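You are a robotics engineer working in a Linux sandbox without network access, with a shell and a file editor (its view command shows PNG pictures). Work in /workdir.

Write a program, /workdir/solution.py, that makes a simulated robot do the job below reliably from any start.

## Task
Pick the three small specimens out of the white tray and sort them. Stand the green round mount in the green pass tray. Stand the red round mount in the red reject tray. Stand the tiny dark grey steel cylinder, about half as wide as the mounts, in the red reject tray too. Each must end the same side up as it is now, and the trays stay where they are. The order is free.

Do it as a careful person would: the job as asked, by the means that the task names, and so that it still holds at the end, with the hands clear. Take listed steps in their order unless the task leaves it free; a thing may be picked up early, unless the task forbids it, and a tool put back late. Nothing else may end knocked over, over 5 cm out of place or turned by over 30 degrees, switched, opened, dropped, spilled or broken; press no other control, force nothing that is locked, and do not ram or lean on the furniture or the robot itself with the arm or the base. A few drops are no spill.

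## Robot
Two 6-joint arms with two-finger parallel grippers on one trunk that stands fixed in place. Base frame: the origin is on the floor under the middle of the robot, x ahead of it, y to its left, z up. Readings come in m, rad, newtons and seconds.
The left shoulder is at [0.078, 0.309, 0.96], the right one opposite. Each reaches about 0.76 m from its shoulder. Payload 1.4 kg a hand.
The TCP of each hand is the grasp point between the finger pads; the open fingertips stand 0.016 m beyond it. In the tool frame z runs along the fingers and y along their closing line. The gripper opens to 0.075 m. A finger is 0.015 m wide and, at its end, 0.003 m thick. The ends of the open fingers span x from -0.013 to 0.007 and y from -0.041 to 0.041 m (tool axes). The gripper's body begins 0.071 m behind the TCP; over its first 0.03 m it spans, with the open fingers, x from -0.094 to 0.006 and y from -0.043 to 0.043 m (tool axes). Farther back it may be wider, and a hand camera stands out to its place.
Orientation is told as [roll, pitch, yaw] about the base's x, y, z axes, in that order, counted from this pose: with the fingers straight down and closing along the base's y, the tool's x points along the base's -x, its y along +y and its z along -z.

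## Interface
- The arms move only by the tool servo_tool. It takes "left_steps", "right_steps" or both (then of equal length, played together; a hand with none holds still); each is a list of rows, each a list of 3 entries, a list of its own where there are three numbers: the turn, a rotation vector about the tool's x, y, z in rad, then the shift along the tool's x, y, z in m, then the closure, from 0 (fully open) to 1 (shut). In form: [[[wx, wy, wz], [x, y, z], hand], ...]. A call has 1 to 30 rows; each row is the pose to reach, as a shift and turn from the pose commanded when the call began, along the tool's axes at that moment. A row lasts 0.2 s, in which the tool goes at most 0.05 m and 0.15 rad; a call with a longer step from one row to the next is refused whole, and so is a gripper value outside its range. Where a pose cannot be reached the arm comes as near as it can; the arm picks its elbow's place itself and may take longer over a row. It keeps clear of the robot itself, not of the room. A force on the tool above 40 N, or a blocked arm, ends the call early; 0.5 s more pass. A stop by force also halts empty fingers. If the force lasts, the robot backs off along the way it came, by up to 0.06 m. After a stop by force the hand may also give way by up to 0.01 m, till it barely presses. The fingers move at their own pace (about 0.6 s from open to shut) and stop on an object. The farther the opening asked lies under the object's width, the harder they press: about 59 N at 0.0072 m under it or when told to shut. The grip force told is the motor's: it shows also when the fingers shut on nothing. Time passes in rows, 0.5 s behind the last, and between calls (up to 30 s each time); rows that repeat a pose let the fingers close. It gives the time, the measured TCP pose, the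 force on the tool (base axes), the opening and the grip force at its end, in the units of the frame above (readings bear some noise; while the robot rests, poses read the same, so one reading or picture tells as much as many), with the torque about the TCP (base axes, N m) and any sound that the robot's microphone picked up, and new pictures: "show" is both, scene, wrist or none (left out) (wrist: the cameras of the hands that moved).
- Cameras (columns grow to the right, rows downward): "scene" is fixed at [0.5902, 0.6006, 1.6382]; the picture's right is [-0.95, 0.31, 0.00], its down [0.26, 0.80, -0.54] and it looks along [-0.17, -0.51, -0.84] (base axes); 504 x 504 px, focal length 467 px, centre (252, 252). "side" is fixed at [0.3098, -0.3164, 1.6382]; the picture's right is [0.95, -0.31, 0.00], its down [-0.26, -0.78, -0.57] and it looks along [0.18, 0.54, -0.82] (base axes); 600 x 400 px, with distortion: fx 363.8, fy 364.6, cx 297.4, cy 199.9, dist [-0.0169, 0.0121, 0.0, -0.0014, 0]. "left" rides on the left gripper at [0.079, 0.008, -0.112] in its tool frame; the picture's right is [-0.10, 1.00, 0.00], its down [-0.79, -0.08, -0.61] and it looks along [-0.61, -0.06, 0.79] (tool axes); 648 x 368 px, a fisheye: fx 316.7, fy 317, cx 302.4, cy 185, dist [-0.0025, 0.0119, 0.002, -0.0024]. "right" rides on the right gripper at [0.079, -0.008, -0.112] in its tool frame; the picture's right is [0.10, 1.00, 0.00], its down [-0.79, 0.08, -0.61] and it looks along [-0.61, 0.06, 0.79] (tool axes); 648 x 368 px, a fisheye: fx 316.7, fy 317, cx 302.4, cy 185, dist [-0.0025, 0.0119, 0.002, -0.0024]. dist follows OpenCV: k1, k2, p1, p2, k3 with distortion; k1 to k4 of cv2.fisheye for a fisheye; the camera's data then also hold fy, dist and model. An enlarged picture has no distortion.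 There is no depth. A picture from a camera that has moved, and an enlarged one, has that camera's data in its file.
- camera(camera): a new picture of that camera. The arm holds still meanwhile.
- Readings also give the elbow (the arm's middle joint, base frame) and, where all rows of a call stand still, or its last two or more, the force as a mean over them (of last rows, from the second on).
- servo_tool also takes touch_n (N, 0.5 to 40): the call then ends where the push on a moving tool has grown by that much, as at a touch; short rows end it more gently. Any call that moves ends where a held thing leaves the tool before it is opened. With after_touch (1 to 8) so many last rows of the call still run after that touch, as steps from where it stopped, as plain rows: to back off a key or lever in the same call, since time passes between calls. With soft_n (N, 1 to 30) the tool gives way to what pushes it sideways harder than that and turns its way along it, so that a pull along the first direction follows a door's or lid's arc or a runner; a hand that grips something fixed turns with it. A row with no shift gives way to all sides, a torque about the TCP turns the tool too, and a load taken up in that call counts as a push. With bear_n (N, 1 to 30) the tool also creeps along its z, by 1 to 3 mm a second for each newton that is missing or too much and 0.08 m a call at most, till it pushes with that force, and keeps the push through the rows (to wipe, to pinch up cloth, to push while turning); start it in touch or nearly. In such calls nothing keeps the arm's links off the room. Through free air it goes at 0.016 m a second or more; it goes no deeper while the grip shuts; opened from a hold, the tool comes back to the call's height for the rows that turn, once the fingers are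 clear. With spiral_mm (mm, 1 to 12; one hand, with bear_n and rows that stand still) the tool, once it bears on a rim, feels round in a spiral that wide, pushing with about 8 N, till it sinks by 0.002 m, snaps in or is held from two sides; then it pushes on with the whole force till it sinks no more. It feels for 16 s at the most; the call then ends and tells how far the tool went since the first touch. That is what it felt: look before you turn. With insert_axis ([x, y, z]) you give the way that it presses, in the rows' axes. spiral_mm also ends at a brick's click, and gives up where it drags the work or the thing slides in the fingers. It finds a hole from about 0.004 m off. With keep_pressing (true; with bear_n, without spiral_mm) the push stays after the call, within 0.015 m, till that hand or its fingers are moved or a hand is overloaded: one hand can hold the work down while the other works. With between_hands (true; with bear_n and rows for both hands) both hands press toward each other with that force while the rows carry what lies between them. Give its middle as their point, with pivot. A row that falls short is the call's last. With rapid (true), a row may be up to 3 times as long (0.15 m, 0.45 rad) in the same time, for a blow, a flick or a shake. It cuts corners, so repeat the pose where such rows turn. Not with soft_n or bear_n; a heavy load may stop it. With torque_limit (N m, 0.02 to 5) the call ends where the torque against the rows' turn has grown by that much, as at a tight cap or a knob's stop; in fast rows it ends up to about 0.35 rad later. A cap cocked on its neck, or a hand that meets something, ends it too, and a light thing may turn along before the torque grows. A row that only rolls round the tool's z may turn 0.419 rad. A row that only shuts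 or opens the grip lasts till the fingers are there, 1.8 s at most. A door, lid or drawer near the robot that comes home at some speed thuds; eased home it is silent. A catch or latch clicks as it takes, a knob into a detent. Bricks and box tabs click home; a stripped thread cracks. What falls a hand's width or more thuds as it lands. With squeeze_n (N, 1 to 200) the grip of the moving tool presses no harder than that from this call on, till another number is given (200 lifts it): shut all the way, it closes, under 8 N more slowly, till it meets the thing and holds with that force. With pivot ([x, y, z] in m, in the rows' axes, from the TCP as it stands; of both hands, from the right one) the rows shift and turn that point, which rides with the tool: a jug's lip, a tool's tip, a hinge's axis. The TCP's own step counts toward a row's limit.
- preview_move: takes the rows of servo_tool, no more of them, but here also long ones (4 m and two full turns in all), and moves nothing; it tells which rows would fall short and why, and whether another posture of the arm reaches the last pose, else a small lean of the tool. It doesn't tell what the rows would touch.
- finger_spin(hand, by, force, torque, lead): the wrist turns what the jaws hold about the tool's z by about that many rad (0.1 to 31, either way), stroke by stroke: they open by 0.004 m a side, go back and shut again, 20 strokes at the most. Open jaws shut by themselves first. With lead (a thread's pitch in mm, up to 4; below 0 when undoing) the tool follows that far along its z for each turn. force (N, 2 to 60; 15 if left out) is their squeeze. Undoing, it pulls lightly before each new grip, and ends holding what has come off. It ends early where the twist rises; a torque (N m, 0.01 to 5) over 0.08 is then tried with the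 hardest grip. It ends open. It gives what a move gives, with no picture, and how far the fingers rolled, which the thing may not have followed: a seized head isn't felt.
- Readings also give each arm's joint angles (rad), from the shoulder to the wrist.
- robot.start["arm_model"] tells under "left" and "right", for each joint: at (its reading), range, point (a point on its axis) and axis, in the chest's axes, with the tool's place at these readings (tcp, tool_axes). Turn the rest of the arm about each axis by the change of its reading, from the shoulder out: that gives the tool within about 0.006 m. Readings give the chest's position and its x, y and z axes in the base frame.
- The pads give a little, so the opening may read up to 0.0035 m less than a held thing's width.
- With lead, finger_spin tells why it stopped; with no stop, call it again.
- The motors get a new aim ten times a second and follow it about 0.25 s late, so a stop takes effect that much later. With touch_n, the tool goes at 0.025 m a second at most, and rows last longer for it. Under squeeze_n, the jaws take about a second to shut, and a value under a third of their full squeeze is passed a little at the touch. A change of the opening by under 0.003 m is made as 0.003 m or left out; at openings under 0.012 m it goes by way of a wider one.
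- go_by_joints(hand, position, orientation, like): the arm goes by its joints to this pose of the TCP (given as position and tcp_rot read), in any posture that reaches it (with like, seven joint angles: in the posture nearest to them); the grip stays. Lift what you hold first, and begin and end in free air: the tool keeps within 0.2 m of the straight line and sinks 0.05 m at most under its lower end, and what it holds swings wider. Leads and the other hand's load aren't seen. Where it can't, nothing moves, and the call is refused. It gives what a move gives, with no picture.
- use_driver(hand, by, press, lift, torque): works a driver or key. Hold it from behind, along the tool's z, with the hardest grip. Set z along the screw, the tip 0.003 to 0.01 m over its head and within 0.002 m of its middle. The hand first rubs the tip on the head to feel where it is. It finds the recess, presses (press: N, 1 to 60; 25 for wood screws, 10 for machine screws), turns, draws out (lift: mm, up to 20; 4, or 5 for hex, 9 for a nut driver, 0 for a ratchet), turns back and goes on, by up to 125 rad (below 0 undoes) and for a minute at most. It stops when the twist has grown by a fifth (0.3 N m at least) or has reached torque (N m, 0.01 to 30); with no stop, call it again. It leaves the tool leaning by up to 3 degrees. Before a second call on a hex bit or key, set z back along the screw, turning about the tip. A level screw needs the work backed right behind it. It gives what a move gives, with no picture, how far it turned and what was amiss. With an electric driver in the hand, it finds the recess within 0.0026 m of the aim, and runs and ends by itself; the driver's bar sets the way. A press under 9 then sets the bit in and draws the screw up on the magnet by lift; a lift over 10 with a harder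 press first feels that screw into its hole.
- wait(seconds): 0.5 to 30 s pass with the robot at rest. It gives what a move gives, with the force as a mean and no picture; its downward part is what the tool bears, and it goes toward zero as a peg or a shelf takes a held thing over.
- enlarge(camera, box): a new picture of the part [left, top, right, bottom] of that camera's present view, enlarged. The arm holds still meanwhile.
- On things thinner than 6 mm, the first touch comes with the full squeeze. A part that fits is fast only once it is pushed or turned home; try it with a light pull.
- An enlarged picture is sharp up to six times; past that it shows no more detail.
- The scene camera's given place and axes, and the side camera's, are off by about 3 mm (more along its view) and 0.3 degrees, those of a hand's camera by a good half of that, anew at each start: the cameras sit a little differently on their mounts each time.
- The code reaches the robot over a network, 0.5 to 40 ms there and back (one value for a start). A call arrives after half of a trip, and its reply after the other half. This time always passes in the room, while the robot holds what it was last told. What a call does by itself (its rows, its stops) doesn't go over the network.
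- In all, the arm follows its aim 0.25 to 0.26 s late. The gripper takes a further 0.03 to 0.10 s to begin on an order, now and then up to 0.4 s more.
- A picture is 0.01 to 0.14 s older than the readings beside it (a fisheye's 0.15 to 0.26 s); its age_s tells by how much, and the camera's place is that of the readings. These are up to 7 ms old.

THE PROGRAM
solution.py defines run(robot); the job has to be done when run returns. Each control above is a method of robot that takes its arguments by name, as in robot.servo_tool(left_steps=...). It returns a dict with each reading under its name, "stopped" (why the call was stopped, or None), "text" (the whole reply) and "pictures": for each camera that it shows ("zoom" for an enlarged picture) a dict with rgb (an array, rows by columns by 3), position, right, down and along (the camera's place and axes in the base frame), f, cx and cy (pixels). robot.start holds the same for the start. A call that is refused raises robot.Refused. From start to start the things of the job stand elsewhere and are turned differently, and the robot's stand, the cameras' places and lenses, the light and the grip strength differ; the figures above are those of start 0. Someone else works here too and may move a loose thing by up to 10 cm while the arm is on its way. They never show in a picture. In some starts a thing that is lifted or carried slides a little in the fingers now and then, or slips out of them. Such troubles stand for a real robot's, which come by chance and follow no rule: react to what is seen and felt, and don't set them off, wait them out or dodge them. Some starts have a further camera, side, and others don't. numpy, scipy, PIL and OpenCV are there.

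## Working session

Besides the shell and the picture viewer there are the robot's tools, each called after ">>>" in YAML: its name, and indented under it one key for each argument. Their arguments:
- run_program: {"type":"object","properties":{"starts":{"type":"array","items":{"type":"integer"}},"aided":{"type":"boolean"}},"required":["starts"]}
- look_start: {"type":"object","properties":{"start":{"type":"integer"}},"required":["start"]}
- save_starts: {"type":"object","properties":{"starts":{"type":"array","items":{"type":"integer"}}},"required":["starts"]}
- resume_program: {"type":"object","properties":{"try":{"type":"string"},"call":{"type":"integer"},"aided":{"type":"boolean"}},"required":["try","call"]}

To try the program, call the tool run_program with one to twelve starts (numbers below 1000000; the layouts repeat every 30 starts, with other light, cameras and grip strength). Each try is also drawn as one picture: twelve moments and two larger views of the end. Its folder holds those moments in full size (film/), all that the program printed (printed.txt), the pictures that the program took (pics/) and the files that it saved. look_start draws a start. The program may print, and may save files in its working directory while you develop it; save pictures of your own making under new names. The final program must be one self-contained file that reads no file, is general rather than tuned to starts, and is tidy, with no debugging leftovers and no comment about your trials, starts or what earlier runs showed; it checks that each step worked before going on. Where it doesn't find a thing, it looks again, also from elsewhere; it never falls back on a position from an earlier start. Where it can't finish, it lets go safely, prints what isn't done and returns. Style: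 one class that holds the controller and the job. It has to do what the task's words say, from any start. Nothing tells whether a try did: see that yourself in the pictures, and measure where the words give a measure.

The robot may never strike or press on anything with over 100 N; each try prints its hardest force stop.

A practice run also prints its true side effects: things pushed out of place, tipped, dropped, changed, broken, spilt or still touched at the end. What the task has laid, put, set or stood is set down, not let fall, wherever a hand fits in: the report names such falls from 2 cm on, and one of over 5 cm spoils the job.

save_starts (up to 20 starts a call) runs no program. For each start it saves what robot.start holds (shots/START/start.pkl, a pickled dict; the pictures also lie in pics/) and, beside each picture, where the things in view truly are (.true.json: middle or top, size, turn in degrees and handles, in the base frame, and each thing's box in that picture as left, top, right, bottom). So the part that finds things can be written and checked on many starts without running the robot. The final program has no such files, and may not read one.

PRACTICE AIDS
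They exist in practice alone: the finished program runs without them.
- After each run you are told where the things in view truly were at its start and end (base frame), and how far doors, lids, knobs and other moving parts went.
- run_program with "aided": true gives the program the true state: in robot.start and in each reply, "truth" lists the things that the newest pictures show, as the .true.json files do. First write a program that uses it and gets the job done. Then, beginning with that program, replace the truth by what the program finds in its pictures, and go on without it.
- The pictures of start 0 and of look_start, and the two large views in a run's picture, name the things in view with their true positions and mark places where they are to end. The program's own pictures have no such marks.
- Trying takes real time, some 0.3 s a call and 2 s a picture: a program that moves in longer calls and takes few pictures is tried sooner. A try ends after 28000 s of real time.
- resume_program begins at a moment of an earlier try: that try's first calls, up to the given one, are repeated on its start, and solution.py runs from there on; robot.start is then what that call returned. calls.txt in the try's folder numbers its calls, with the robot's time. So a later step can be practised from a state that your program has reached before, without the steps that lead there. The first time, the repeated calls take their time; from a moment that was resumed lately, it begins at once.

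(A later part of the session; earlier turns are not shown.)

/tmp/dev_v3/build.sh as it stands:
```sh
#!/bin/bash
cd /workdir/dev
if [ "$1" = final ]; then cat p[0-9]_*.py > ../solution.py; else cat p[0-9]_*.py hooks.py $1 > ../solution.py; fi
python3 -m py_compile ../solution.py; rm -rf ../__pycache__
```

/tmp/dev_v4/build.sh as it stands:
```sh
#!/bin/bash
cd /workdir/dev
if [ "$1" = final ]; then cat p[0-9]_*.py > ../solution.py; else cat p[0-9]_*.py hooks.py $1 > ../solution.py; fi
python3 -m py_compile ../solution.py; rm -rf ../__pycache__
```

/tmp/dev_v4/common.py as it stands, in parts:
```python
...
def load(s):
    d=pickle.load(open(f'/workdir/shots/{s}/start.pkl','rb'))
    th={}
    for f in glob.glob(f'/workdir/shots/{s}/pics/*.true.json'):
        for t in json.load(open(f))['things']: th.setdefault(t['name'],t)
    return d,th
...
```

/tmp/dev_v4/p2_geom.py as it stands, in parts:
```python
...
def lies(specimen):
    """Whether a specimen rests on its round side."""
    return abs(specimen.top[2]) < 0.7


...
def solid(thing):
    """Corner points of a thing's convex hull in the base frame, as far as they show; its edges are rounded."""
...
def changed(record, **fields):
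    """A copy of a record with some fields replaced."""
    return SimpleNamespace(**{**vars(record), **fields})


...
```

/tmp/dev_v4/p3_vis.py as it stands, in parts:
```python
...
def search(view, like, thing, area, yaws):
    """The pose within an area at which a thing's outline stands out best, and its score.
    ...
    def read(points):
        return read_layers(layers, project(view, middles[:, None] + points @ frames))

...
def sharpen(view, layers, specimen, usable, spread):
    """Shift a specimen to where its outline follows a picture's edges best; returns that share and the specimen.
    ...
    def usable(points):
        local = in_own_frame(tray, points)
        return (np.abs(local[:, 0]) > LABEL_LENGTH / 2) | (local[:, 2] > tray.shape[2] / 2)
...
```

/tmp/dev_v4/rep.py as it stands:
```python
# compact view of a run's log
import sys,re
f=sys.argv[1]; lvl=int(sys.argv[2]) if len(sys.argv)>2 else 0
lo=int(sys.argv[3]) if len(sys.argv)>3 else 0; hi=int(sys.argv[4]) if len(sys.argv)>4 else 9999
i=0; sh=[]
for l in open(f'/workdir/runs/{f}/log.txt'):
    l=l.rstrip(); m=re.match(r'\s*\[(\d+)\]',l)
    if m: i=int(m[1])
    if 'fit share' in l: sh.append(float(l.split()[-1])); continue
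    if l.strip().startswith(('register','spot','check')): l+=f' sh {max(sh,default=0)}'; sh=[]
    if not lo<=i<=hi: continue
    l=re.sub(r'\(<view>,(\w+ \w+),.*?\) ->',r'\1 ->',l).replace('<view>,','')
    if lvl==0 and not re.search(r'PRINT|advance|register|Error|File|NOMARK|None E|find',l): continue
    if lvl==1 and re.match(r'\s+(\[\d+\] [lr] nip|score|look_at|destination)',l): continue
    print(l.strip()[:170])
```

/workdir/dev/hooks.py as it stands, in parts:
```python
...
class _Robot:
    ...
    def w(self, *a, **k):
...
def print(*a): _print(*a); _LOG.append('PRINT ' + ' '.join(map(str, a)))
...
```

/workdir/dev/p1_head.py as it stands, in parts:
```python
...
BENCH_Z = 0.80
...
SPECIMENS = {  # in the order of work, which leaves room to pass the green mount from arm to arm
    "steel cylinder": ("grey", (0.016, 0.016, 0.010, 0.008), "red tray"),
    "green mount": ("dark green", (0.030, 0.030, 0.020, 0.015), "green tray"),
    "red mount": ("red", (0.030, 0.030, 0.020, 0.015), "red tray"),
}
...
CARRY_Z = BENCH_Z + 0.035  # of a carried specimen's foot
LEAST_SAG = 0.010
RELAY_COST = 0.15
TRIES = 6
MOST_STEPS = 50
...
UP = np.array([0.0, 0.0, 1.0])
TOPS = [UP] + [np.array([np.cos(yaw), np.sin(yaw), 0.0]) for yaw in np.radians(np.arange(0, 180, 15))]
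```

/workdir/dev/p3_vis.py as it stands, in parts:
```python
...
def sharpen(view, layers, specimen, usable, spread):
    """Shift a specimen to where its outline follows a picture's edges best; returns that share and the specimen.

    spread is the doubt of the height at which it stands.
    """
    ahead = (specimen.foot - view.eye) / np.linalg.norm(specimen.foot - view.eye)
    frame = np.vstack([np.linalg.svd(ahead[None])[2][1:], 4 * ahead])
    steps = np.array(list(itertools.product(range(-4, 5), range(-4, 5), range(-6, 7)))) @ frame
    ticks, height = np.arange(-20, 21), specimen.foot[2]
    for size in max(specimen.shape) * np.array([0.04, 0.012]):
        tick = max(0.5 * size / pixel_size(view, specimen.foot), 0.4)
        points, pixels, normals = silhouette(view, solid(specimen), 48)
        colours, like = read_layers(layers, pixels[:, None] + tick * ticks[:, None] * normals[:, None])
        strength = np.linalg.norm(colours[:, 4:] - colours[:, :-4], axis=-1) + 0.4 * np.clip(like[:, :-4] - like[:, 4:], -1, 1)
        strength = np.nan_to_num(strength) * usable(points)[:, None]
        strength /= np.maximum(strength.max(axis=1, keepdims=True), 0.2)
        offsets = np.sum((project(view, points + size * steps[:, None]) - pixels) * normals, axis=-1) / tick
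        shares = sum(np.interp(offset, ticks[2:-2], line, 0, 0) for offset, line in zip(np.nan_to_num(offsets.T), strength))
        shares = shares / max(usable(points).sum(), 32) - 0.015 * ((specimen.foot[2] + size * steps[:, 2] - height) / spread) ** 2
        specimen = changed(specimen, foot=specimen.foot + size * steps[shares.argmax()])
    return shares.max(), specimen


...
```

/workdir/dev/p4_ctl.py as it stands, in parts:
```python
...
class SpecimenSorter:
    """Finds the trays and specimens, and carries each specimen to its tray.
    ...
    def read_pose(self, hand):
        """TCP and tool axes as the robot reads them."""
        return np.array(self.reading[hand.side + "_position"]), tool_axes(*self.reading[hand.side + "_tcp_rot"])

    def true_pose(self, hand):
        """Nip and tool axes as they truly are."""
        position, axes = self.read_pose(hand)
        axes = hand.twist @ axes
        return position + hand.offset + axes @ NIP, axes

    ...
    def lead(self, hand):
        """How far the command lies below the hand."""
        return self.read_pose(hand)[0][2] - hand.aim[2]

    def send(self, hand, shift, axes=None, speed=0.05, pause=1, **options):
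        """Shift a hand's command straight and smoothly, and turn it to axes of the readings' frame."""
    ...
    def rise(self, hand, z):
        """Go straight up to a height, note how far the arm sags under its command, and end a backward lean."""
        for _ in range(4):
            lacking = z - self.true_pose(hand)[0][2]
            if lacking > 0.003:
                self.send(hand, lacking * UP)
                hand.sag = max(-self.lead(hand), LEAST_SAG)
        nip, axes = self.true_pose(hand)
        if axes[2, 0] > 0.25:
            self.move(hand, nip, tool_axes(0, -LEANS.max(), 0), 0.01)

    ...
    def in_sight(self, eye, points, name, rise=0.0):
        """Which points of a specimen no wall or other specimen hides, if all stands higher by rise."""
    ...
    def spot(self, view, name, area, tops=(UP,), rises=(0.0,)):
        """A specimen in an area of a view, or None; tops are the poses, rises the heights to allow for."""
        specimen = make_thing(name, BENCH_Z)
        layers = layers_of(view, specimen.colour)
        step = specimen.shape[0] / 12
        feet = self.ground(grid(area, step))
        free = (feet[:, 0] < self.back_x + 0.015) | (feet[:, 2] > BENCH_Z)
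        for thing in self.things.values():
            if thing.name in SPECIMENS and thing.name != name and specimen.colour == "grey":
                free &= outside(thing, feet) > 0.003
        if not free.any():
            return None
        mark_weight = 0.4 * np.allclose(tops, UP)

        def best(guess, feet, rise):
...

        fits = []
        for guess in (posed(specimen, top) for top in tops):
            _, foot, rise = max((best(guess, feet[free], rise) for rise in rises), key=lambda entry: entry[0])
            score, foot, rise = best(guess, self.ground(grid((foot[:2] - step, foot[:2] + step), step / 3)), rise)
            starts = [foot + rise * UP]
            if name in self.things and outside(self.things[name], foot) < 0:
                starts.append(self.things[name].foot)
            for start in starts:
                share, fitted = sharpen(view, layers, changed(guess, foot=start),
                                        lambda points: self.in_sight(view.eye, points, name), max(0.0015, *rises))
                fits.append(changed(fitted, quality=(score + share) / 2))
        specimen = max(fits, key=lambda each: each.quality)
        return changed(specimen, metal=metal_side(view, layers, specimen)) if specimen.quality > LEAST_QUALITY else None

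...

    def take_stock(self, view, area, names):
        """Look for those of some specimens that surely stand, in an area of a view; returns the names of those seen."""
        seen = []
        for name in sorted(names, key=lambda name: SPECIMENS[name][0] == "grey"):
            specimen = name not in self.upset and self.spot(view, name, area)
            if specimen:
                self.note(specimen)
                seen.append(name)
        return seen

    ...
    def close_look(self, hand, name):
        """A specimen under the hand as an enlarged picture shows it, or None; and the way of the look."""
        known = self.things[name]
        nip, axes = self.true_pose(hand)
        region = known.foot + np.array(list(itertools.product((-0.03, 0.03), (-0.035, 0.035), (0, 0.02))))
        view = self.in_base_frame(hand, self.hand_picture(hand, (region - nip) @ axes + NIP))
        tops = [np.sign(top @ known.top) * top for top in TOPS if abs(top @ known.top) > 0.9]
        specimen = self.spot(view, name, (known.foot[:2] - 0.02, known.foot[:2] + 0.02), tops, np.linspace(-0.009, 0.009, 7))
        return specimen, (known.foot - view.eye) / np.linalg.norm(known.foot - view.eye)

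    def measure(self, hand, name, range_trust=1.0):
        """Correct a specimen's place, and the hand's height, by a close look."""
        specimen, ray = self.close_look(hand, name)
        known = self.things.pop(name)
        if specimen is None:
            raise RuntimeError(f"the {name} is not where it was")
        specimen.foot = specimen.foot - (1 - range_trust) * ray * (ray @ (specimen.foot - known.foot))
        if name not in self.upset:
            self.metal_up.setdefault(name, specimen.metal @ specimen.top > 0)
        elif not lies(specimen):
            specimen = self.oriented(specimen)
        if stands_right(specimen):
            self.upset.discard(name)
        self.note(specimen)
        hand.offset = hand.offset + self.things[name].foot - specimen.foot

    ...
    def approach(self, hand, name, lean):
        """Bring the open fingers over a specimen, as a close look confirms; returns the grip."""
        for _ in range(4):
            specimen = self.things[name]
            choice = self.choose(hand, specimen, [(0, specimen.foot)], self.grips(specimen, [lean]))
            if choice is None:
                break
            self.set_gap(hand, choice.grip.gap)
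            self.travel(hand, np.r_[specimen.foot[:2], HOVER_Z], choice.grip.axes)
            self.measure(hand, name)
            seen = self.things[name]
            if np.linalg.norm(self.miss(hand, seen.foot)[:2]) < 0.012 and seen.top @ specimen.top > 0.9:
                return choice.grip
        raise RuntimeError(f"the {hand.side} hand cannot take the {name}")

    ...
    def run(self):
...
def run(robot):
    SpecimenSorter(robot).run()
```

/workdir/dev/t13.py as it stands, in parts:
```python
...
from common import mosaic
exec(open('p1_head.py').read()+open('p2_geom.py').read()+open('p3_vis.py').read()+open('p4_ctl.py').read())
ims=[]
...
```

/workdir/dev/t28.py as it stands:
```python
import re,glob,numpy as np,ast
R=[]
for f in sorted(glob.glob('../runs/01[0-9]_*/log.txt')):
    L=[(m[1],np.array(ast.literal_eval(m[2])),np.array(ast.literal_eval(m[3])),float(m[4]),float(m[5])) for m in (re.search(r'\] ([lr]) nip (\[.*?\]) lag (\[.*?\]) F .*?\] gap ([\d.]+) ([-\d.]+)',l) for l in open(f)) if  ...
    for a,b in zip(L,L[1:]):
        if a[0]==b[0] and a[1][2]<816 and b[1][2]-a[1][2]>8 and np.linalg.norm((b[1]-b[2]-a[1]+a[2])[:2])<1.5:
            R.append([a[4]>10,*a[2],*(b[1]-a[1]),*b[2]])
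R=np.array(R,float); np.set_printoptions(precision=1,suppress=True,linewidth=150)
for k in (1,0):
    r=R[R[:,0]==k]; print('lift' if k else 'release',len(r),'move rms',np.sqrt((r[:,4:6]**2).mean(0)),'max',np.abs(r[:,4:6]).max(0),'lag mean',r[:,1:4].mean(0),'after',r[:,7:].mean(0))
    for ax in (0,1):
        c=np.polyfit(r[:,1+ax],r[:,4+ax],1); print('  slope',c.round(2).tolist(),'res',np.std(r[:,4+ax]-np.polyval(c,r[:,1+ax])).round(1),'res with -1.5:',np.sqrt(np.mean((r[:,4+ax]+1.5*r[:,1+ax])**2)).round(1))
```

```bash
cd /workdir/dev; cat >> t28.py <<'E'
R=[]
for f in sorted(glob.glob('../runs/01[0-9]_*/log.txt')):
    L=[(m[1],np.array(ast.literal_eval(m[2])),np.array(ast.literal_eval(m[3])),float(m[4]),float(m[5])) for m in (re.search(r'\] ([lr]) nip (\[.*?\]) lag (\[.*?\]) F .*?\] gap ([\d.]+) ([-\d.]+)',l) for l in open(f)) if m]
    for a,b in zip(L,L[1:]):
        if a[0]==b[0] and a[1][2]<816 and b[1][2]-a[1][2]>8 and np.linalg.norm((b[1]-b[2]-a[1]+a[2])[:2])<1.5:
            o=a[1][:2]-[78,309 if a[0]=='l' else -309]; r=np.linalg.norm(o); o/=r; t=np.array([-o[1],o[0]])
            R.append([r,b[2][:2]@o,b[2][:2]@t,a[2][:2]@t])
R=np.array(R); print('after: radial',R[:,1].mean(),R[:,1].std(),np.polyfit(R[:,0],R[:,1],1),'tang',R[:,2].mean(),R[:,2].std(),np.polyfit(R[:,3],R[:,2],1))
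E
python3 t28.py | tail -1
python3 - <<'E'
p='p4_ctl.py'; s=open(p).read()
def rep(a,b,n=1):
    global s
    assert s.count(a)==n,(a,s.count(a))
    s=s.replace(a,b)
rep('''        for _ in range(4):
            lacking = z - self.true_pose(hand)[0][2]
            if lacking > 0.003:
                self.send(hand, lacking * UP)
                hand.sag = max(-self.lead(hand), LEAST_SAG)
''','''        position = self.read_pose(hand)[0]
        outward = (position - hand.shoulder)[:2]
        above = position[:2] + RISING_LAG * outward / np.linalg.norm(outward)
        for _ in range(4):
            lacking = z - self.true_pose(hand)[0][2]
            if lacking > 0.003:
                self.send(hand, np.r_[above - hand.aim[:2], lacking])
                hand.sag = max(-self.lead(hand), LEAST_SAG)
''')
rep("free = (feet[:, 0] < self.back_x + 0.015) | (feet[:, 2] > BENCH_Z)","free = (np.abs(feet[:, 0] - self.lane_x - 0.005) < 0.07) | (feet[:, 2] > BENCH_Z)")
rep('''            for start in starts:
                share, fitted = sharpen(view, layers, changed(guess, foot=start),
                                        lambda points: self.in_sight(view.eye, points, name), max(0.0015, *rises))
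''','''            for start in starts:
                share, fitted = sharpen(view, layers, changed(guess, foot=start),
                                        lambda points: self.in_sight(view.eye, points, name), max(0.0015, *rises))
''')
rep('''    def take_stock(self, view, area, names):
        """Look for those of some specimens that surely stand, in an area of a view; returns the names of those seen."""
        seen = []
        for name in sorted(names, key=lambda name: SPECIMENS[name][0] == "grey"):
            specimen = name not in self.upset and self.spot(view, name, area)
            if specimen:
''','''    def spot_again(self, view, name, rises=(0.0,)):
        """A specimen about where and how it is known to rest, as a view shows it, or None."""
        known = self.things[name]
        tops = [np.sign(top @ known.top) * top for top in TOPS if abs(top @ known.top) > 0.9]
        return self.spot(view, name, (known.foot[:2] - 0.02, known.foot[:2] + 0.02), tops, rises)

    def take_stock(self, view, area, names):
        """Look for some specimens in an area of a view; returns the names of those seen."""
        seen = []
        for name in sorted(names, key=lambda name: SPECIMENS[name][0] == "grey"):
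            if name in self.upset:
                specimen = name in self.things and self.spot_again(view, name)
            else:
                specimen = self.spot(view, name, area)
            if specimen:
''')
rep('''        tops = [np.sign(top @ known.top) * top for top in TOPS if abs(top @ known.top) > 0.9]
        specimen = self.spot(view, name, (known.foot[:2] - 0.02, known.foot[:2] + 0.02), tops, np.linspace(-0.009, 0.009, 7))
''','''        specimen = self.spot_again(view, name, np.linspace(-0.009, 0.009, 7))
''')
rep('''            self.measure(hand, name)
''','''            self.measure(hand, name, range_trust=0.3 if lies(specimen) else 1.0)
''')
rep("def measure(self, hand, name, range_trust=1.0):","def measure(self, hand, name, range_trust):")
open(p,'w').write(s)
p='p1_head.py'; s=open(p).read()
rep("LEAST_SAG = 0.010\n","LEAST_SAG = 0.010\nRISING_LAG = 0.0035  # toward the shoulder\n")
open(p,'w').write(s)
p='p3_vis.py'; s=open(p).read()
rep('''    spread is the doubt of the height at which it stands.
    """''','''    spread is the doubt of the height at which it rests.  The underside of a lying specimen mirrors
    the ground, so it does not count.
    """''')
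rep('''        strength = np.nan_to_num(strength) * usable(points)[:, None]
''','''        counts = usable(points) & ((points[:, 2] > specimen.foot[2] + specimen.shape[2] / 4) | (not lies(specimen)))
        strength = np.nan_to_num(strength) * counts[:, None]
''')
rep("max(usable(points).sum(), 32)","max(counts.sum(), 32)")
open(p,'w').write(s)
E
cat > t29.py <<'E'
# re-run spot() on recorded inputs
from common import *; from mk import *
import sys
o=pickle.load(open(f'../runs/{sys.argv[1]}/spots.pkl','rb')); d,_=load(0)
f=lambda s:s and f"{(s.foot*1000).round(1)} {s.top.round(2)} {s.quality:.2f}"
for e in o:
    if e['fn']=='spot' and e['out'] and (len(e['args'])>3 and not np.allclose(e['args'][3],UP)):
        S=SpecimenSorter(SimpleNamespace(start=d)); S.things=e['things']; w=S.things['white tray']; S.lane_x,S.back_x=w.foot[0],solid(w)[:,0].max()
        print(e['i'],f(e['out']),'|',f(S.spot(*e['args'])))
E
OMP_NUM_THREADS=1 python3 t29.py 013_start42; cat t23.py
```

```text
after: radial -3.694574196604699 0.9442064980800343 [ 0.  -4.2] tang 0.07373862954799844 0.8832368662034761 [0.6 0. ]
67 [ 385.1 -187.   804.2] [0.87 0.5  0.  ] 0.62 | [ 384.1 -195.7  804.3] [0. 0. 1.] 0.62
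69 [437.9 137.8 803.8] [-0.87  0.5   0.  ] 0.76 | [437.8 136.7 804.8] [-0.87  0.5   0.  ] 0.79
69 [438.1 143.2 803.8] [-0.87  0.5   0.  ] 0.77 | [438.2 143.2 803.9] [-0.87  0.5   0.  ] 0.75
107 [448.2 154.9 798.1] [ 0.71 -0.71  0.  ] 0.79 | [437.7 142.  806.5] [ 0.87 -0.5   0.  ] 0.77
109 [451.5 150.8 802.7] [ 0.87 -0.5   0.  ] 0.80 | [446.5 147.4 805.9] [ 0.87 -0.5   0.  ] 0.79
114 [454.9 152.7 804.7] [ 0.87 -0.5   0.  ] 0.78 | [443.5 142.7 807.2] [ 0.71 -0.71  0.  ] 0.76
129 [436.2 139.7 802.1] [ 0.87 -0.5   0.  ] 0.86 | [438.4 138.  800.9] [ 0.87 -0.5   0.  ] 0.84
132 [449.2 159.3 802.6] [ 0.71 -0.71  0.  ] 0.78 | [447.6 156.8 803.5] [ 0.71 -0.71  0.  ] 0.75
135 [434.3 139.6 801.5] [ 0.87 -0.5   0.  ] 0.90 | [434.6 139.2 801.3] [ 0.87 -0.5   0.  ] 0.86
138 [448.1 157.2 802.9] [ 0.71 -0.71  0.  ] 0.75 | [436.9 143.  811. ] [ 0.87 -0.5   0.  ] 0.75
143 [434.1 139.9 801.5] [ 0.87 -0.5   0.  ] 0.90 | [435.2 138.5 800.8] [ 0.87 -0.5   0.  ] 0.85
146 [448.4 158.2 803.6] [ 0.71 -0.71  0.  ] 0.81 | [448.4 158.2 803.6] [ 0.71 -0.71  0.  ] 0.76
149 [434.1 140.  799.9] [ 0.87 -0.5   0.  ] 0.82 | [434.1 140.  799.9] [ 0.87 -0.5   0.  ] 0.79
152 [436.6 143.  812.1] [ 0.87 -0.5   0.  ] 0.74 | [447.  155.6 804.8] [ 0.71 -0.71  0.  ] 0.75
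157 [443.6 151.5 805.3] [ 0.71 -0.71  0.  ] 0.75 | [442.3 152.2 800.2] [ 0.87 -0.5   0.  ] 0.75
164 [433.9 139.5 801.1] [ 0.87 -0.5   0.  ] 0.92 | [434.8 138.4 800.5] [ 0.87 -0.5   0.  ] 0.87
167 [450.9 161.5 801.4] [ 0.71 -0.71  0.  ] 0.76 | [436.3 141.4 812.5] [ 0.87 -0.5   0.  ] 0.77
170 [433.1 140.1 803.5] [ 0.87 -0.5   0.  ] 0.89 | [433.7 139.1 802.7] [ 0.87 -0.5   0.  ] 0.83
174 [437.4 142.6 810.6] [ 0.87 -0.5   0.  ] 0.76 | [438.1 143.4 810.5] [ 0.87 -0.5   0.  ] 0.73
179 [438.4 143.7 804.1] [ 0.87 -0.5   0.  ] 0.77 | [439.  144.7 803. ] [ 0.87 -0.5   0.  ] 0.79
201 [431.2 282.6 804.2] [0.97 0.26 0.  ] 0.86 | [431.5 282.5 804. ] [0.97 0.26 0.  ] 0.88
201 [431.2 289.9 803.5] [0.97 0.26 0.  ] 0.73 | [431.  290.9 804.6] [0.97 0.26 0.  ] 0.80
206 [434.1 290.4 802.6] [-0.97 -0.26  0.  ] 0.89 | [432.8 289.7 803. ] [-0.97 -0.26  0.  ] 0.87
211 [432.6 291.6 802.8] [-0.97 -0.26  0.  ] 0.76 | [438.7 292.  797.9] [-1. -0.  0.] 0.73
237 [453.3 285.7 803.1] [0. 0. 1.] 0.88 | [453.3 285.7 803.1] [0. 0. 1.] 0.88
237 [453.6 290.9 803.6] [0. 0. 1.] 0.91 | [453.6 290.9 803.6] [0. 0. 1.] 0.91
import pickle,sys,glob,time
from mk import *
import warnings; warnings.simplefilter('ignore')
def feats(v,o):
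    L=layers_of(v,o.colour); f=face_features(v,L,o)
    frame = facing_frames(v, o, middle(o)[None])[0]
    face = np.vstack([ring(o, range(0, 360, 20), share, 1) for share in (0.1, 0.2, 0.3, 0.4)])
    b=np.nanquantile(read_layers(L, project(v, middle(o) + face @ frame))[0].min(axis=-1),0.25)
    return b-np.quantile(np.min(L[:3],axis=0),0.98),b
R={}
for f in sorted(glob.glob('../runs/0[01][089]*/spots.pkl')):
    for e in pickle.load(open(f,'rb')):
        if e['fn']!='spot' or e['out'] is None: continue
        v,n,area=e['args'][:3]; k='fixed' if v.eye[2]>1.3 else 'wide' if v.model=='fisheye' else 'close'
        if k!='fixed' or ('009_start1' in f and n[0]=='r' and e['i']>140): continue
        o=e['out']; o.top=UP
        R.setdefault((n,'top'),[]).append(feats(v,o))
for f in sorted(glob.glob(f'../runs/011*/drops.pkl')):
    for e in pickle.load(open(f,'rb')):
        if e['truth']['tilt']==90: continue
        c=np.array(e['truth']['centre']); n=e['name']
        for k,v in e['views'][:2]:
            v.rgb=v.rgb.astype(np.float32)
            S=SpecimenSorter.__new__(SpecimenSorter); S.things={k:t for k,t in e['things'].items() if k in TRAYS}; S.back_x=e['back_x']; S.upset={n}
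            o=S.spot(v,n,(c[:2]-0.015,c[:2]+0.015),[UP])
            R.setdefault((n,'top' if e['truth']['tilt']==0 else 'under'),[]).append(feats(v,o))
for k in sorted(R):
    a=np.array(R[k]); print(k,len(a)); print(np.quantile(a,[0,.05,.5,.95,1],axis=0).T.round(2))
```

```bash
cd /workdir/dev; python3 - <<'E'
p='p4_ctl.py'; s=open(p).read()
def rep(a,b,n=1):
    global s
    assert s.count(a)==n,(a,s.count(a))
    s=s.replace(a,b)
rep('''        tops = [np.sign(top @ known.top) * top for top in TOPS if abs(top @ known.top) > 0.9]
        return self.spot(view, name, (known.foot[:2] - 0.02, known.foot[:2] + 0.02), tops, rises)
''','''        return self.spot(view, name, (known.foot[:2] - 0.02, known.foot[:2] + 0.02), [known.top], rises)
''')
open(p,'w').write(s)
E
sed -i 's/^SEED=0/SEED=1/' x_slip.py; ./build.sh x_slip.py; cat > brief.py <<'E'
import sys,subprocess,re
for r in sys.argv[1:]:
    o=subprocess.run(['python3','rep.py',r,'1'],capture_output=True,text=True).stdout.split('\n'); print('==',r)
    on=False
    for l in o:
        on|='PRINT' in l
        if on and re.search(r'PRINT|^find|pick|set_down|Error|File',l): print(re.sub(r"\{'steel.*|, 'foot_top_z.*",'',l)[:150])
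E
```

```text
(no output)
```

>>> run_program:
  starts: [46,48,49,44,38]
  aided: true

```text
start 46: the program ran to its end; ended at 346 s after 218 calls; force stops 0; side effects: etched mount tipped; etched resin mount was let fall 4 cm into its place; picture: runs/014_start46/film.png
truly, at the start (base frame, m): etched resin mount middle [0.423, 0.387, 0.814], turned -61.0 degrees; green pass tray middle [0.445, -0.131, 0.811], turned -37.0 degrees; polished resin mount middle [0.477, 0.335, 0.814], turned -101.0 degrees; red reject tray middle [0.432, 0.135, 0.811], turned -130.0 degrees; bolt section middle [0.43, 0.285, 0.809], turned 180.0 degrees; white mount tray middle [0.45, 0.335, 0.807], turned -90.0 degrees; spectrometer power switch middle [0.515, -0.02, 0.885], turned to 0.0 degrees (shut 0.0, open 70.0); spectrometer setting sample middle [0.47, 0.655, 0.807], turned -100.0 degrees; second hardness bench drawer middle [0.54, 0.31, 0.665], slid to 0.0 (shut 0.0, open 0.38)
truly, at the end (base frame, m): etched resin mount middle [0.382, -0.004, 0.81], turned 129.0 degrees; green pass tray middle [0.445, -0.131, 0.811], turned -37.0 degrees; polished resin mount middle [0.443, 0.15, 0.814], turned -101.0 degrees; red reject tray middle [0.432, 0.135, 0.811], turned -130.0 degrees; bolt section middle [0.425, 0.11, 0.809], turned -179.0 degrees; steel test disc middle [0.443, -0.588, 0.811], turned -93.0 degrees; white mount tray middle [0.45, 0.335, 0.807], turned -90.0 degrees; steel test disc middle [0.497, -0.588, 0.811], turned -106.0 degrees; steel test disc middle [0.443, -0.65, 0.811], turned -109.0 degrees; blue disc tray middle [0.47, -0.65, 0.807], turned -90.0 degrees; spectrometer setting sample middle [0.47, 0.655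, 0.807], turned -100.0 degrees; micro tester power switch middle [0.595, -0.47, 0.858], turned to 0.0 degrees (shut 0.0, open 70.0); steel test disc middle [0.497, -0.65, 0.811], turned -110.0 degrees; micro tester start button middle [0.603, -0.38, 0.865], slid to -0.0 (shut 0.0, open 0.003); steel test disc middle [0.443, -0.712, 0.811], turned -90.0 degrees; spectrometer spark button middle [0.523, 0.2, 0.89], slid to -0.0 (shut 0.0, open 0.003)
truly, parts that move: spectrometer power switch turns from 0 (shut) to 70 (open) degrees: 0 at the start, 0 to 0 on the way, 0 at the end; second hardness bench drawer slides from 0 (shut) to 380 (open) mm: 0 at the start, 0 to 0 on the way, 0 at the end; micro tester power switch turns from 0 (shut) to 70 (open) degrees: 0 at the start, 0 to 0 on the way, 0 at the end; micro tester start button slides from 0 (shut) to 3 (open) mm: -0 at the start, -0 to -0 on the way, -0 at the end; spectrometer spark button slides from 0 (shut) to 3 (open) mm: -0 at the start, -0 to -0 on the way, -0 at the end; third hardness bench drawer slides from 0 (shut) to 380 (open) mm: 0 at the start, 0 to 0 on the way, 0 at the end
Trouble: the green mount has left the fingers.
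Trouble: the green mount is not where it was.
Trouble: the green mount is not where it was.
Trouble: the green mount is not where it was.
Trouble: the green mount is not where it was.
Trouble: the green mount is not where it was.
Not done: the green mount is not seen standing in the green tray with its top side up.

start 48: the program ran to its end; ended at 257 s after 212 calls; force stops 0; side effects: none; picture: runs/014_start48/film.png
truly, at the start (base frame, m): etched resin mount middle [0.473, 0.377, 0.814], turned -61.0 degrees; green pass tray middle [0.481, -0.066, 0.811], turned -122.0 degrees; polished resin mount middle [0.527, 0.325, 0.814], turned -101.0 degrees; red reject tray middle [0.491, 0.138, 0.811], turned -85.0 degrees; bolt section middle [0.48, 0.275, 0.809], turned 180.0 degrees; spectrometer power switch middle [0.565, -0.07, 0.885], turned to 0.0 degrees (shut 0.0, open 70.0); spectrometer spark button middle [0.573, 0.15, 0.89], slid to -0.0 (shut 0.0, open 0.003); spectrometer setting sample middle [0.52, 0.645, 0.807], turned -100.0 degrees; white mount tray middle [0.5, 0.325, 0.807], turned -90.0 degrees
truly, at the end (base frame, m): etched resin mount middle [0.46, 0.088, 0.814], turned -10.0 degrees; green pass tray middle [0.481, -0.066, 0.811], turned -122.0 degrees; polished resin mount middle [0.512, 0.116, 0.814], turned -105.0 degrees; red reject tray middle [0.493, 0.14, 0.811], turned -90.0 degrees; bolt section middle [0.495, 0.159, 0.809], turned 177.0 degrees; white mount tray middle [0.5, 0.325, 0.807], turned -90.0 degrees; steel test disc middle [0.493, -0.638, 0.811], turned -93.0 degrees; spectrometer setting sample middle [0.52, 0.645, 0.807], turned -100.0 degrees; steel test disc middle [0.547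, -0.638, 0.811], turned -106.0 degrees; steel test disc middle [0.493, -0.7, 0.811], turned -109.0 degrees; micro tester start button middle [0.653, -0.43, 0.865], slid to -0.0 (shut 0.0, open 0.003); micro tester power switch middle [0.645, -0.52, 0.858], turned to 0.0 degrees (shut 0.0, open 70.0); blue disc tray middle [0.52, -0.7, 0.807], turned -90.0 degrees; steel test disc middle [0.547, -0.7, 0.811], turned -110.0 degrees; steel test disc middle [0.493, -0.762, 0.811], turned -90.0 degrees; spectrometer spark button middle [0.573, 0.15, 0.89], slid to -0.0 (shut 0.0, open 0.003)
truly, parts that move: spectrometer power switch turns from 0 (shut) to 70 (open) degrees: 0 at the start, 0 to 0 on the way, 0 at the end; spectrometer spark button slides from 0 (shut) to 3 (open) mm: -0 at the start, -0 to -0 on the way, -0 at the end; micro tester start button slides from 0 (shut) to 3 (open) mm: -0 at the start, -0 to -0 on the way, -0 at the end; micro tester power switch turns from 0 (shut) to 70 (open) degrees: 0 at the start, 0 to 0 on the way, 0 at the end; second hardness bench drawer slides from 0 (shut) to 380 (open) mm: 0 at the start, 0 to 0 on the way, 0 at the end; microscope picture button slides from 0 (shut) to 3 (open) mm: -0 at the start, -0 to -0 on the way, -0 at the end; spark stand clamp lever turns from -4 (shut) to 100 (open) degrees: 100 at the start, 100 to 100 on the way, 100 at the end; third hardness bench drawer slides from 0 (shut) to 380 (open) mm: 0 at the start, 0 to 0 on the way, 0 at the end
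Trouble: the green mount has left the fingers.
Trouble: the left hand finds no place for the green mount.
Trouble: no hand can bring the green mount to its tray.
Trouble: the green mount did not come to rest where it should.
Trouble: no hand can bring the green mount to its tray.
Trouble: no hand can bring the green mount to its tray.
Not done: the green mount is not seen standing in the green tray with its top side up.

start 49: the program ran to its end; ended at 154 s after 124 calls; force stops 0; side effects: bright mount tipped; polished resin mount was let fall 3 cm into its place; picture: runs/014_start49/film.png
truly, at the start (base frame, m): etched resin mount middle [0.473, 0.437, 0.814], turned -61.0 degrees; green pass tray middle [0.488, 0.022, 0.811], turned -102.0 degrees; polished resin mount middle [0.527, 0.385, 0.814], turned -101.0 degrees; red reject tray middle [0.507, 0.199, 0.811], turned 99.0 degrees; bolt section middle [0.48, 0.335, 0.809], turned 180.0 degrees; spectrometer power switch middle [0.565, -0.02, 0.885], turned to 0.0 degrees (shut 0.0, open 70.0); spectrometer spark button middle [0.573, 0.2, 0.89], slid to -0.0 (shut 0.0, open 0.003); white mount tray middle [0.5, 0.385, 0.807], turned -90.0 degrees; spectrometer setting sample middle [0.52, 0.705, 0.807], turned -100.0 degrees
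truly, at the end (base frame, m): etched resin mount middle [0.489, 0.018, 0.814], turned -17.0 degrees; green pass tray middle [0.488, 0.022, 0.811], turned -102.0 degrees; polished resin mount middle [0.473, 0.282, 0.815], turned 179.0 degrees; red reject tray middle [0.507, 0.197, 0.811], turned 99.0 degrees; bolt section middle [0.499, 0.214, 0.809], turned -180.0 degrees; white mount tray middle [0.5, 0.387, 0.807], turned -91.0 degrees; steel test disc middle [0.493, -0.588, 0.811], turned -93.0 degrees; steel test disc middle [0.493, -0.65, 0.811], turned -109.0 degrees; steel test disc middle [0.547, -0.588, 0.811], turned -106.0 degrees; blue disc tray middle [0.52, -0.65, 0.807], turned -90.0 degrees; steel test disc middle [0.547, -0.65, 0.811], turned -110.0 degrees; steel test disc middle [0.493, -0.712, 0.811], turned -90.0 degrees; spectrometer spark button middle [0.573, 0.2, 0.89], slid to -0.0 (shut 0.0, open 0.003); spectrometer setting sample middle [0.52, 0.705, 0.807], turned -100.0 degrees; micro tester power switch middle [0.645, -0.47, 0.858], turned to 0.0 degrees (shut 0.0, open 70.0); micro tester start button middle [0.653, -0.38, 0.865], slid to -0.0 (shut 0.0, open 0.003)
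truly, parts that move: spectrometer power switch turns from 0 (shut) to 70 (open) degrees: 0 at the start, 0 to 0 on the way, 0 at the end; spectrometer spark button slides from 0 (shut) to 3 (open) mm: -0 at the start, -0 to -0 on the way, -0 at the end; micro tester power switch turns from 0 (shut) to 70 (open) degrees: 0 at the start, 0 to 0 on the way, 0 at the end; micro tester start button slides from 0 (shut) to 3 (open) mm: -0 at the start, -0 to -0 on the way, -0 at the end; second hardness bench drawer slides from 0 (shut) to 380 (open) mm: 0 at the start, 0 to 0 on the way, 0 at the end; microscope picture button slides from 0 (shut) to 3 (open) mm: -0 at the start, -0 to -0 on the way, -0 at the end; third hardness bench drawer slides from 0 (shut) to 380 (open) mm: 0 at the start, 0 to 0 on the way, 0 at the end; spark stand clamp lever turns from -4 (shut) to 100 (open) degrees: 100 at the start, 100 to 100 on the way, 100 at the end
Trouble: the red mount is not where it was.
Trouble: the red mount has left the fingers.
Trouble: no hand can bring the red mount to its tray.
Trouble: no hand can bring the red mount to its tray.
Trouble: no hand can bring the red mount to its tray.
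Trouble: no hand can bring the red mount to its tray.
Not done: the red mount is not seen standing in the red tray with its top side up.

start 44: the program ran to its end; ended at 331 s after 233 calls; force stops 0; side effects: none; picture: runs/014_start44/film.png
truly, at the start (base frame, m): etched resin mount middle [0.423, 0.118, 0.814], turned -61.0 degrees; green pass tray middle [0.452, -0.342, 0.811], turned -15.0 degrees; polished resin mount middle [0.477, 0.066, 0.814], turned -101.0 degrees; red reject tray middle [0.431, -0.141, 0.811], turned 100.0 degrees; bolt section middle [0.43, 0.016, 0.809], turned 180.0 degrees; spectrometer spark button middle [0.523, 0.1, 0.89], slid to -0.0 (shut 0.0, open 0.003); white mount tray middle [0.45, 0.066, 0.807], turned -90.0 degrees; spectrometer power switch middle [0.515, -0.12, 0.885], turned to 0.0 degrees (shut 0.0, open 70.0); spectrometer setting sample middle [0.47, 0.386, 0.807], turned -100.0 degrees; second hardness bench drawer middle [0.54, 0.21, 0.665], slid to 0.0 (shut 0.0, open 0.38)
truly, at the end (base frame, m): etched resin mount middle [0.482, -0.351, 0.814], turned -121.0 degrees; green pass tray middle [0.452, -0.342, 0.811], turned -15.0 degrees; polished resin mount middle [0.445, -0.155, 0.814], turned -161.0 degrees; red reject tray middle [0.431, -0.141, 0.811], turned 100.0 degrees; bolt section middle [0.426, -0.118, 0.809], turned 146.0 degrees; spectrometer setting sample middle [0.47, 0.386, 0.807], turned -100.0 degrees; steel test disc middle [0.443, -0.688, 0.811], turned -93.0 degrees; micro tester start button middle [0.603, -0.48, 0.865], slid to -0.0 (shut 0.0, open 0.003); micro tester power switch middle [0.595, -0.57, 0.858], turned to 0.0 degrees (shut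 0.0, open 70.0); steel test disc middle [0.497, -0.688, 0.811], turned -106.0 degrees; steel test disc middle [0.443, -0.75, 0.811], turned -109.0 degrees; spectrometer power switch middle [0.515, -0.12, 0.885], turned to 0.0 degrees (shut 0.0, open 70.0); blue disc tray middle [0.47, -0.75, 0.807], turned -90.0 degrees; third hardness bench drawer middle [0.54, -0.41, 0.665], slid to 0.0 (shut 0.0, open 0.38); steel test disc middle [0.497, -0.75, 0.811], turned -110.0 degrees; microscope picture button middle [0.603, 0.68, 0.865], slid to -0.0 (shut 0.0, open 0.003)
truly, parts that move: spectrometer spark button slides from 0 (shut) to 3 (open) mm: -0 at the start, -0 to -0 on the way, -0 at the end; spectrometer power switch turns from 0 (shut) to 70 (open) degrees: 0 at the start, 0 to 0 on the way, 0 at the end; second hardness bench drawer slides from 0 (shut) to 380 (open) mm: 0 at the start, 0 to 0 on the way, 0 at the end; microscope picture button slides from 0 (shut) to 3 (open) mm: -0 at the start, -0 to -0 on the way, -0 at the end; micro tester start button slides from 0 (shut) to 3 (open) mm: -0 at the start, -0 to -0 on the way, -0 at the end; micro tester power switch turns from 0 (shut) to 70 (open) degrees: 0 at the start, 0 to 0 on the way, 0 at the end; third hardness bench drawer slides from 0 (shut) to 380 (open) mm: 0 at the start, 0 to 0 on the way, 0 at the end; diamond plunger slides from 0 (shut) to 35 (open) mm: 0 at the start, 0 to 0 on the way, 0 at the end
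Trouble: the steel cylinder is not where it was.
Trouble: the red mount has left the fingers.

start 38: the program ran to its end; ended at 396 s after 232 calls; force stops 0; side effects: none; picture: runs/014_start38/film.png
truly, at the start (base frame, m): etched resin mount middle [0.423, 0.096, 0.814], turned -61.0 degrees; green pass tray middle [0.52, -0.397, 0.811], turned -11.0 degrees; polished resin mount middle [0.477, 0.044, 0.814], turned -101.0 degrees; red reject tray middle [0.438, -0.169, 0.811], turned 25.0 degrees; bolt section middle [0.43, -0.006, 0.809], turned 180.0 degrees; white mount tray middle [0.45, 0.044, 0.807], turned -90.0 degrees; spectrometer spark button middle [0.523, 0.2, 0.89], slid to -0.0 (shut 0.0, open 0.003); spectrometer power switch middle [0.515, -0.02, 0.885], turned to 0.0 degrees (shut 0.0, open 70.0); micro tester start button middle [0.603, -0.38, 0.865], slid to -0.0 (shut 0.0, open 0.003); spectrometer setting sample middle [0.47, 0.364, 0.807], turned -100.0 degrees; micro tester power switch middle [0.595, -0.47, 0.858], turned to 0.0 degrees (shut 0.0, open 70.0); third hardness bench drawer middle [0.54, -0.31, 0.665], slid to 0.0 (shut 0.0, open 0.38); steel test disc middle [0.443, -0.588, 0.811], turned -93.0 degrees; steel test disc middle [0.497, -0.588, 0.811], turned -106.0 degrees; diamond plunger middle [0.74, -0.386, 1.073], slid to 0.0 (shut 0.0, open 0.035); second hardness bench drawer middle [0.54, 0.31, 0.665], slid to 0.0 (shut 0.0, open 0.38)
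truly, at the end (base frame, m): etched resin mount middle [0.526, -0.397, 0.814], turned -137.0 degrees; green pass tray middle [0.52, -0.397, 0.811], turned -11.0 degrees; polished resin mount middle [0.426, -0.177, 0.814], turned -102.0 degrees; red reject tray middle [0.438, -0.17, 0.811], turned 25.0 degrees; bolt section middle [0.471, -0.157, 0.809], turned 102.0 degrees; spectrometer setting sample middle [0.47, 0.364, 0.807], turned -100.0 degrees; steel test disc middle [0.443, -0.588, 0.811], turned -93.0 degrees; steel test disc middle [0.497, -0.588, 0.811], turned -106.0 degrees; steel test disc middle [0.443, -0.65, 0.811], turned -109.0 degrees; micro tester power switch middle [0.595, -0.47, 0.858], turned to 0.0 degrees (shut 0.0, open 70.0); blue disc tray middle [0.47, -0.65, 0.807], turned -90.0 degrees; micro tester start button middle [0.603, -0.38, 0.865], slid to -0.0 (shut 0.0, open 0.003); steel test disc middle [0.497, -0.65, 0.811], turned -110.0 degrees; spectrometer spark button middle [0.523, 0.2, 0.89], slid to -0.0 (shut 0.0, open 0.003); steel test disc middle [0.443, -0.712, 0.811], turned -90.0 degrees; steel test disc middle [0.497, -0.712, 0.811], turned -97.0 degrees
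truly, parts that move: spectrometer spark button slides from 0 (shut) to 3 (open) mm: -0 at the start, -0 to -0 on the way, -0 at the end; spectrometer power switch turns from 0 (shut) to 70 (open) degrees: 0 at the start, 0 to 0 on the way, 0 at the end; micro tester start button slides from 0 (shut) to 3 (open) mm: -0 at the start, -0 to -0 on the way, -0 at the end; micro tester power switch turns from 0 (shut) to 70 (open) degrees: 0 at the start, 0 to 0 on the way, 0 at the end; third hardness bench drawer slides from 0 (shut) to 380 (open) mm: 0 at the start, 0 to 0 on the way, 0 at the end; diamond plunger slides from 0 (shut) to 35 (open) mm: 0 at the start, 0 to 0 on the way, 0 at the end; second hardness bench drawer slides from 0 (shut) to 380 (open) mm: 0 at the start, 0 to 0 on the way, 0 at the end
Trouble: the steel cylinder has left the fingers.
Trouble: the steel cylinder is not where it was.
Trouble: the steel cylinder is not where it was.
Trouble: the steel cylinder is not where it was.
```

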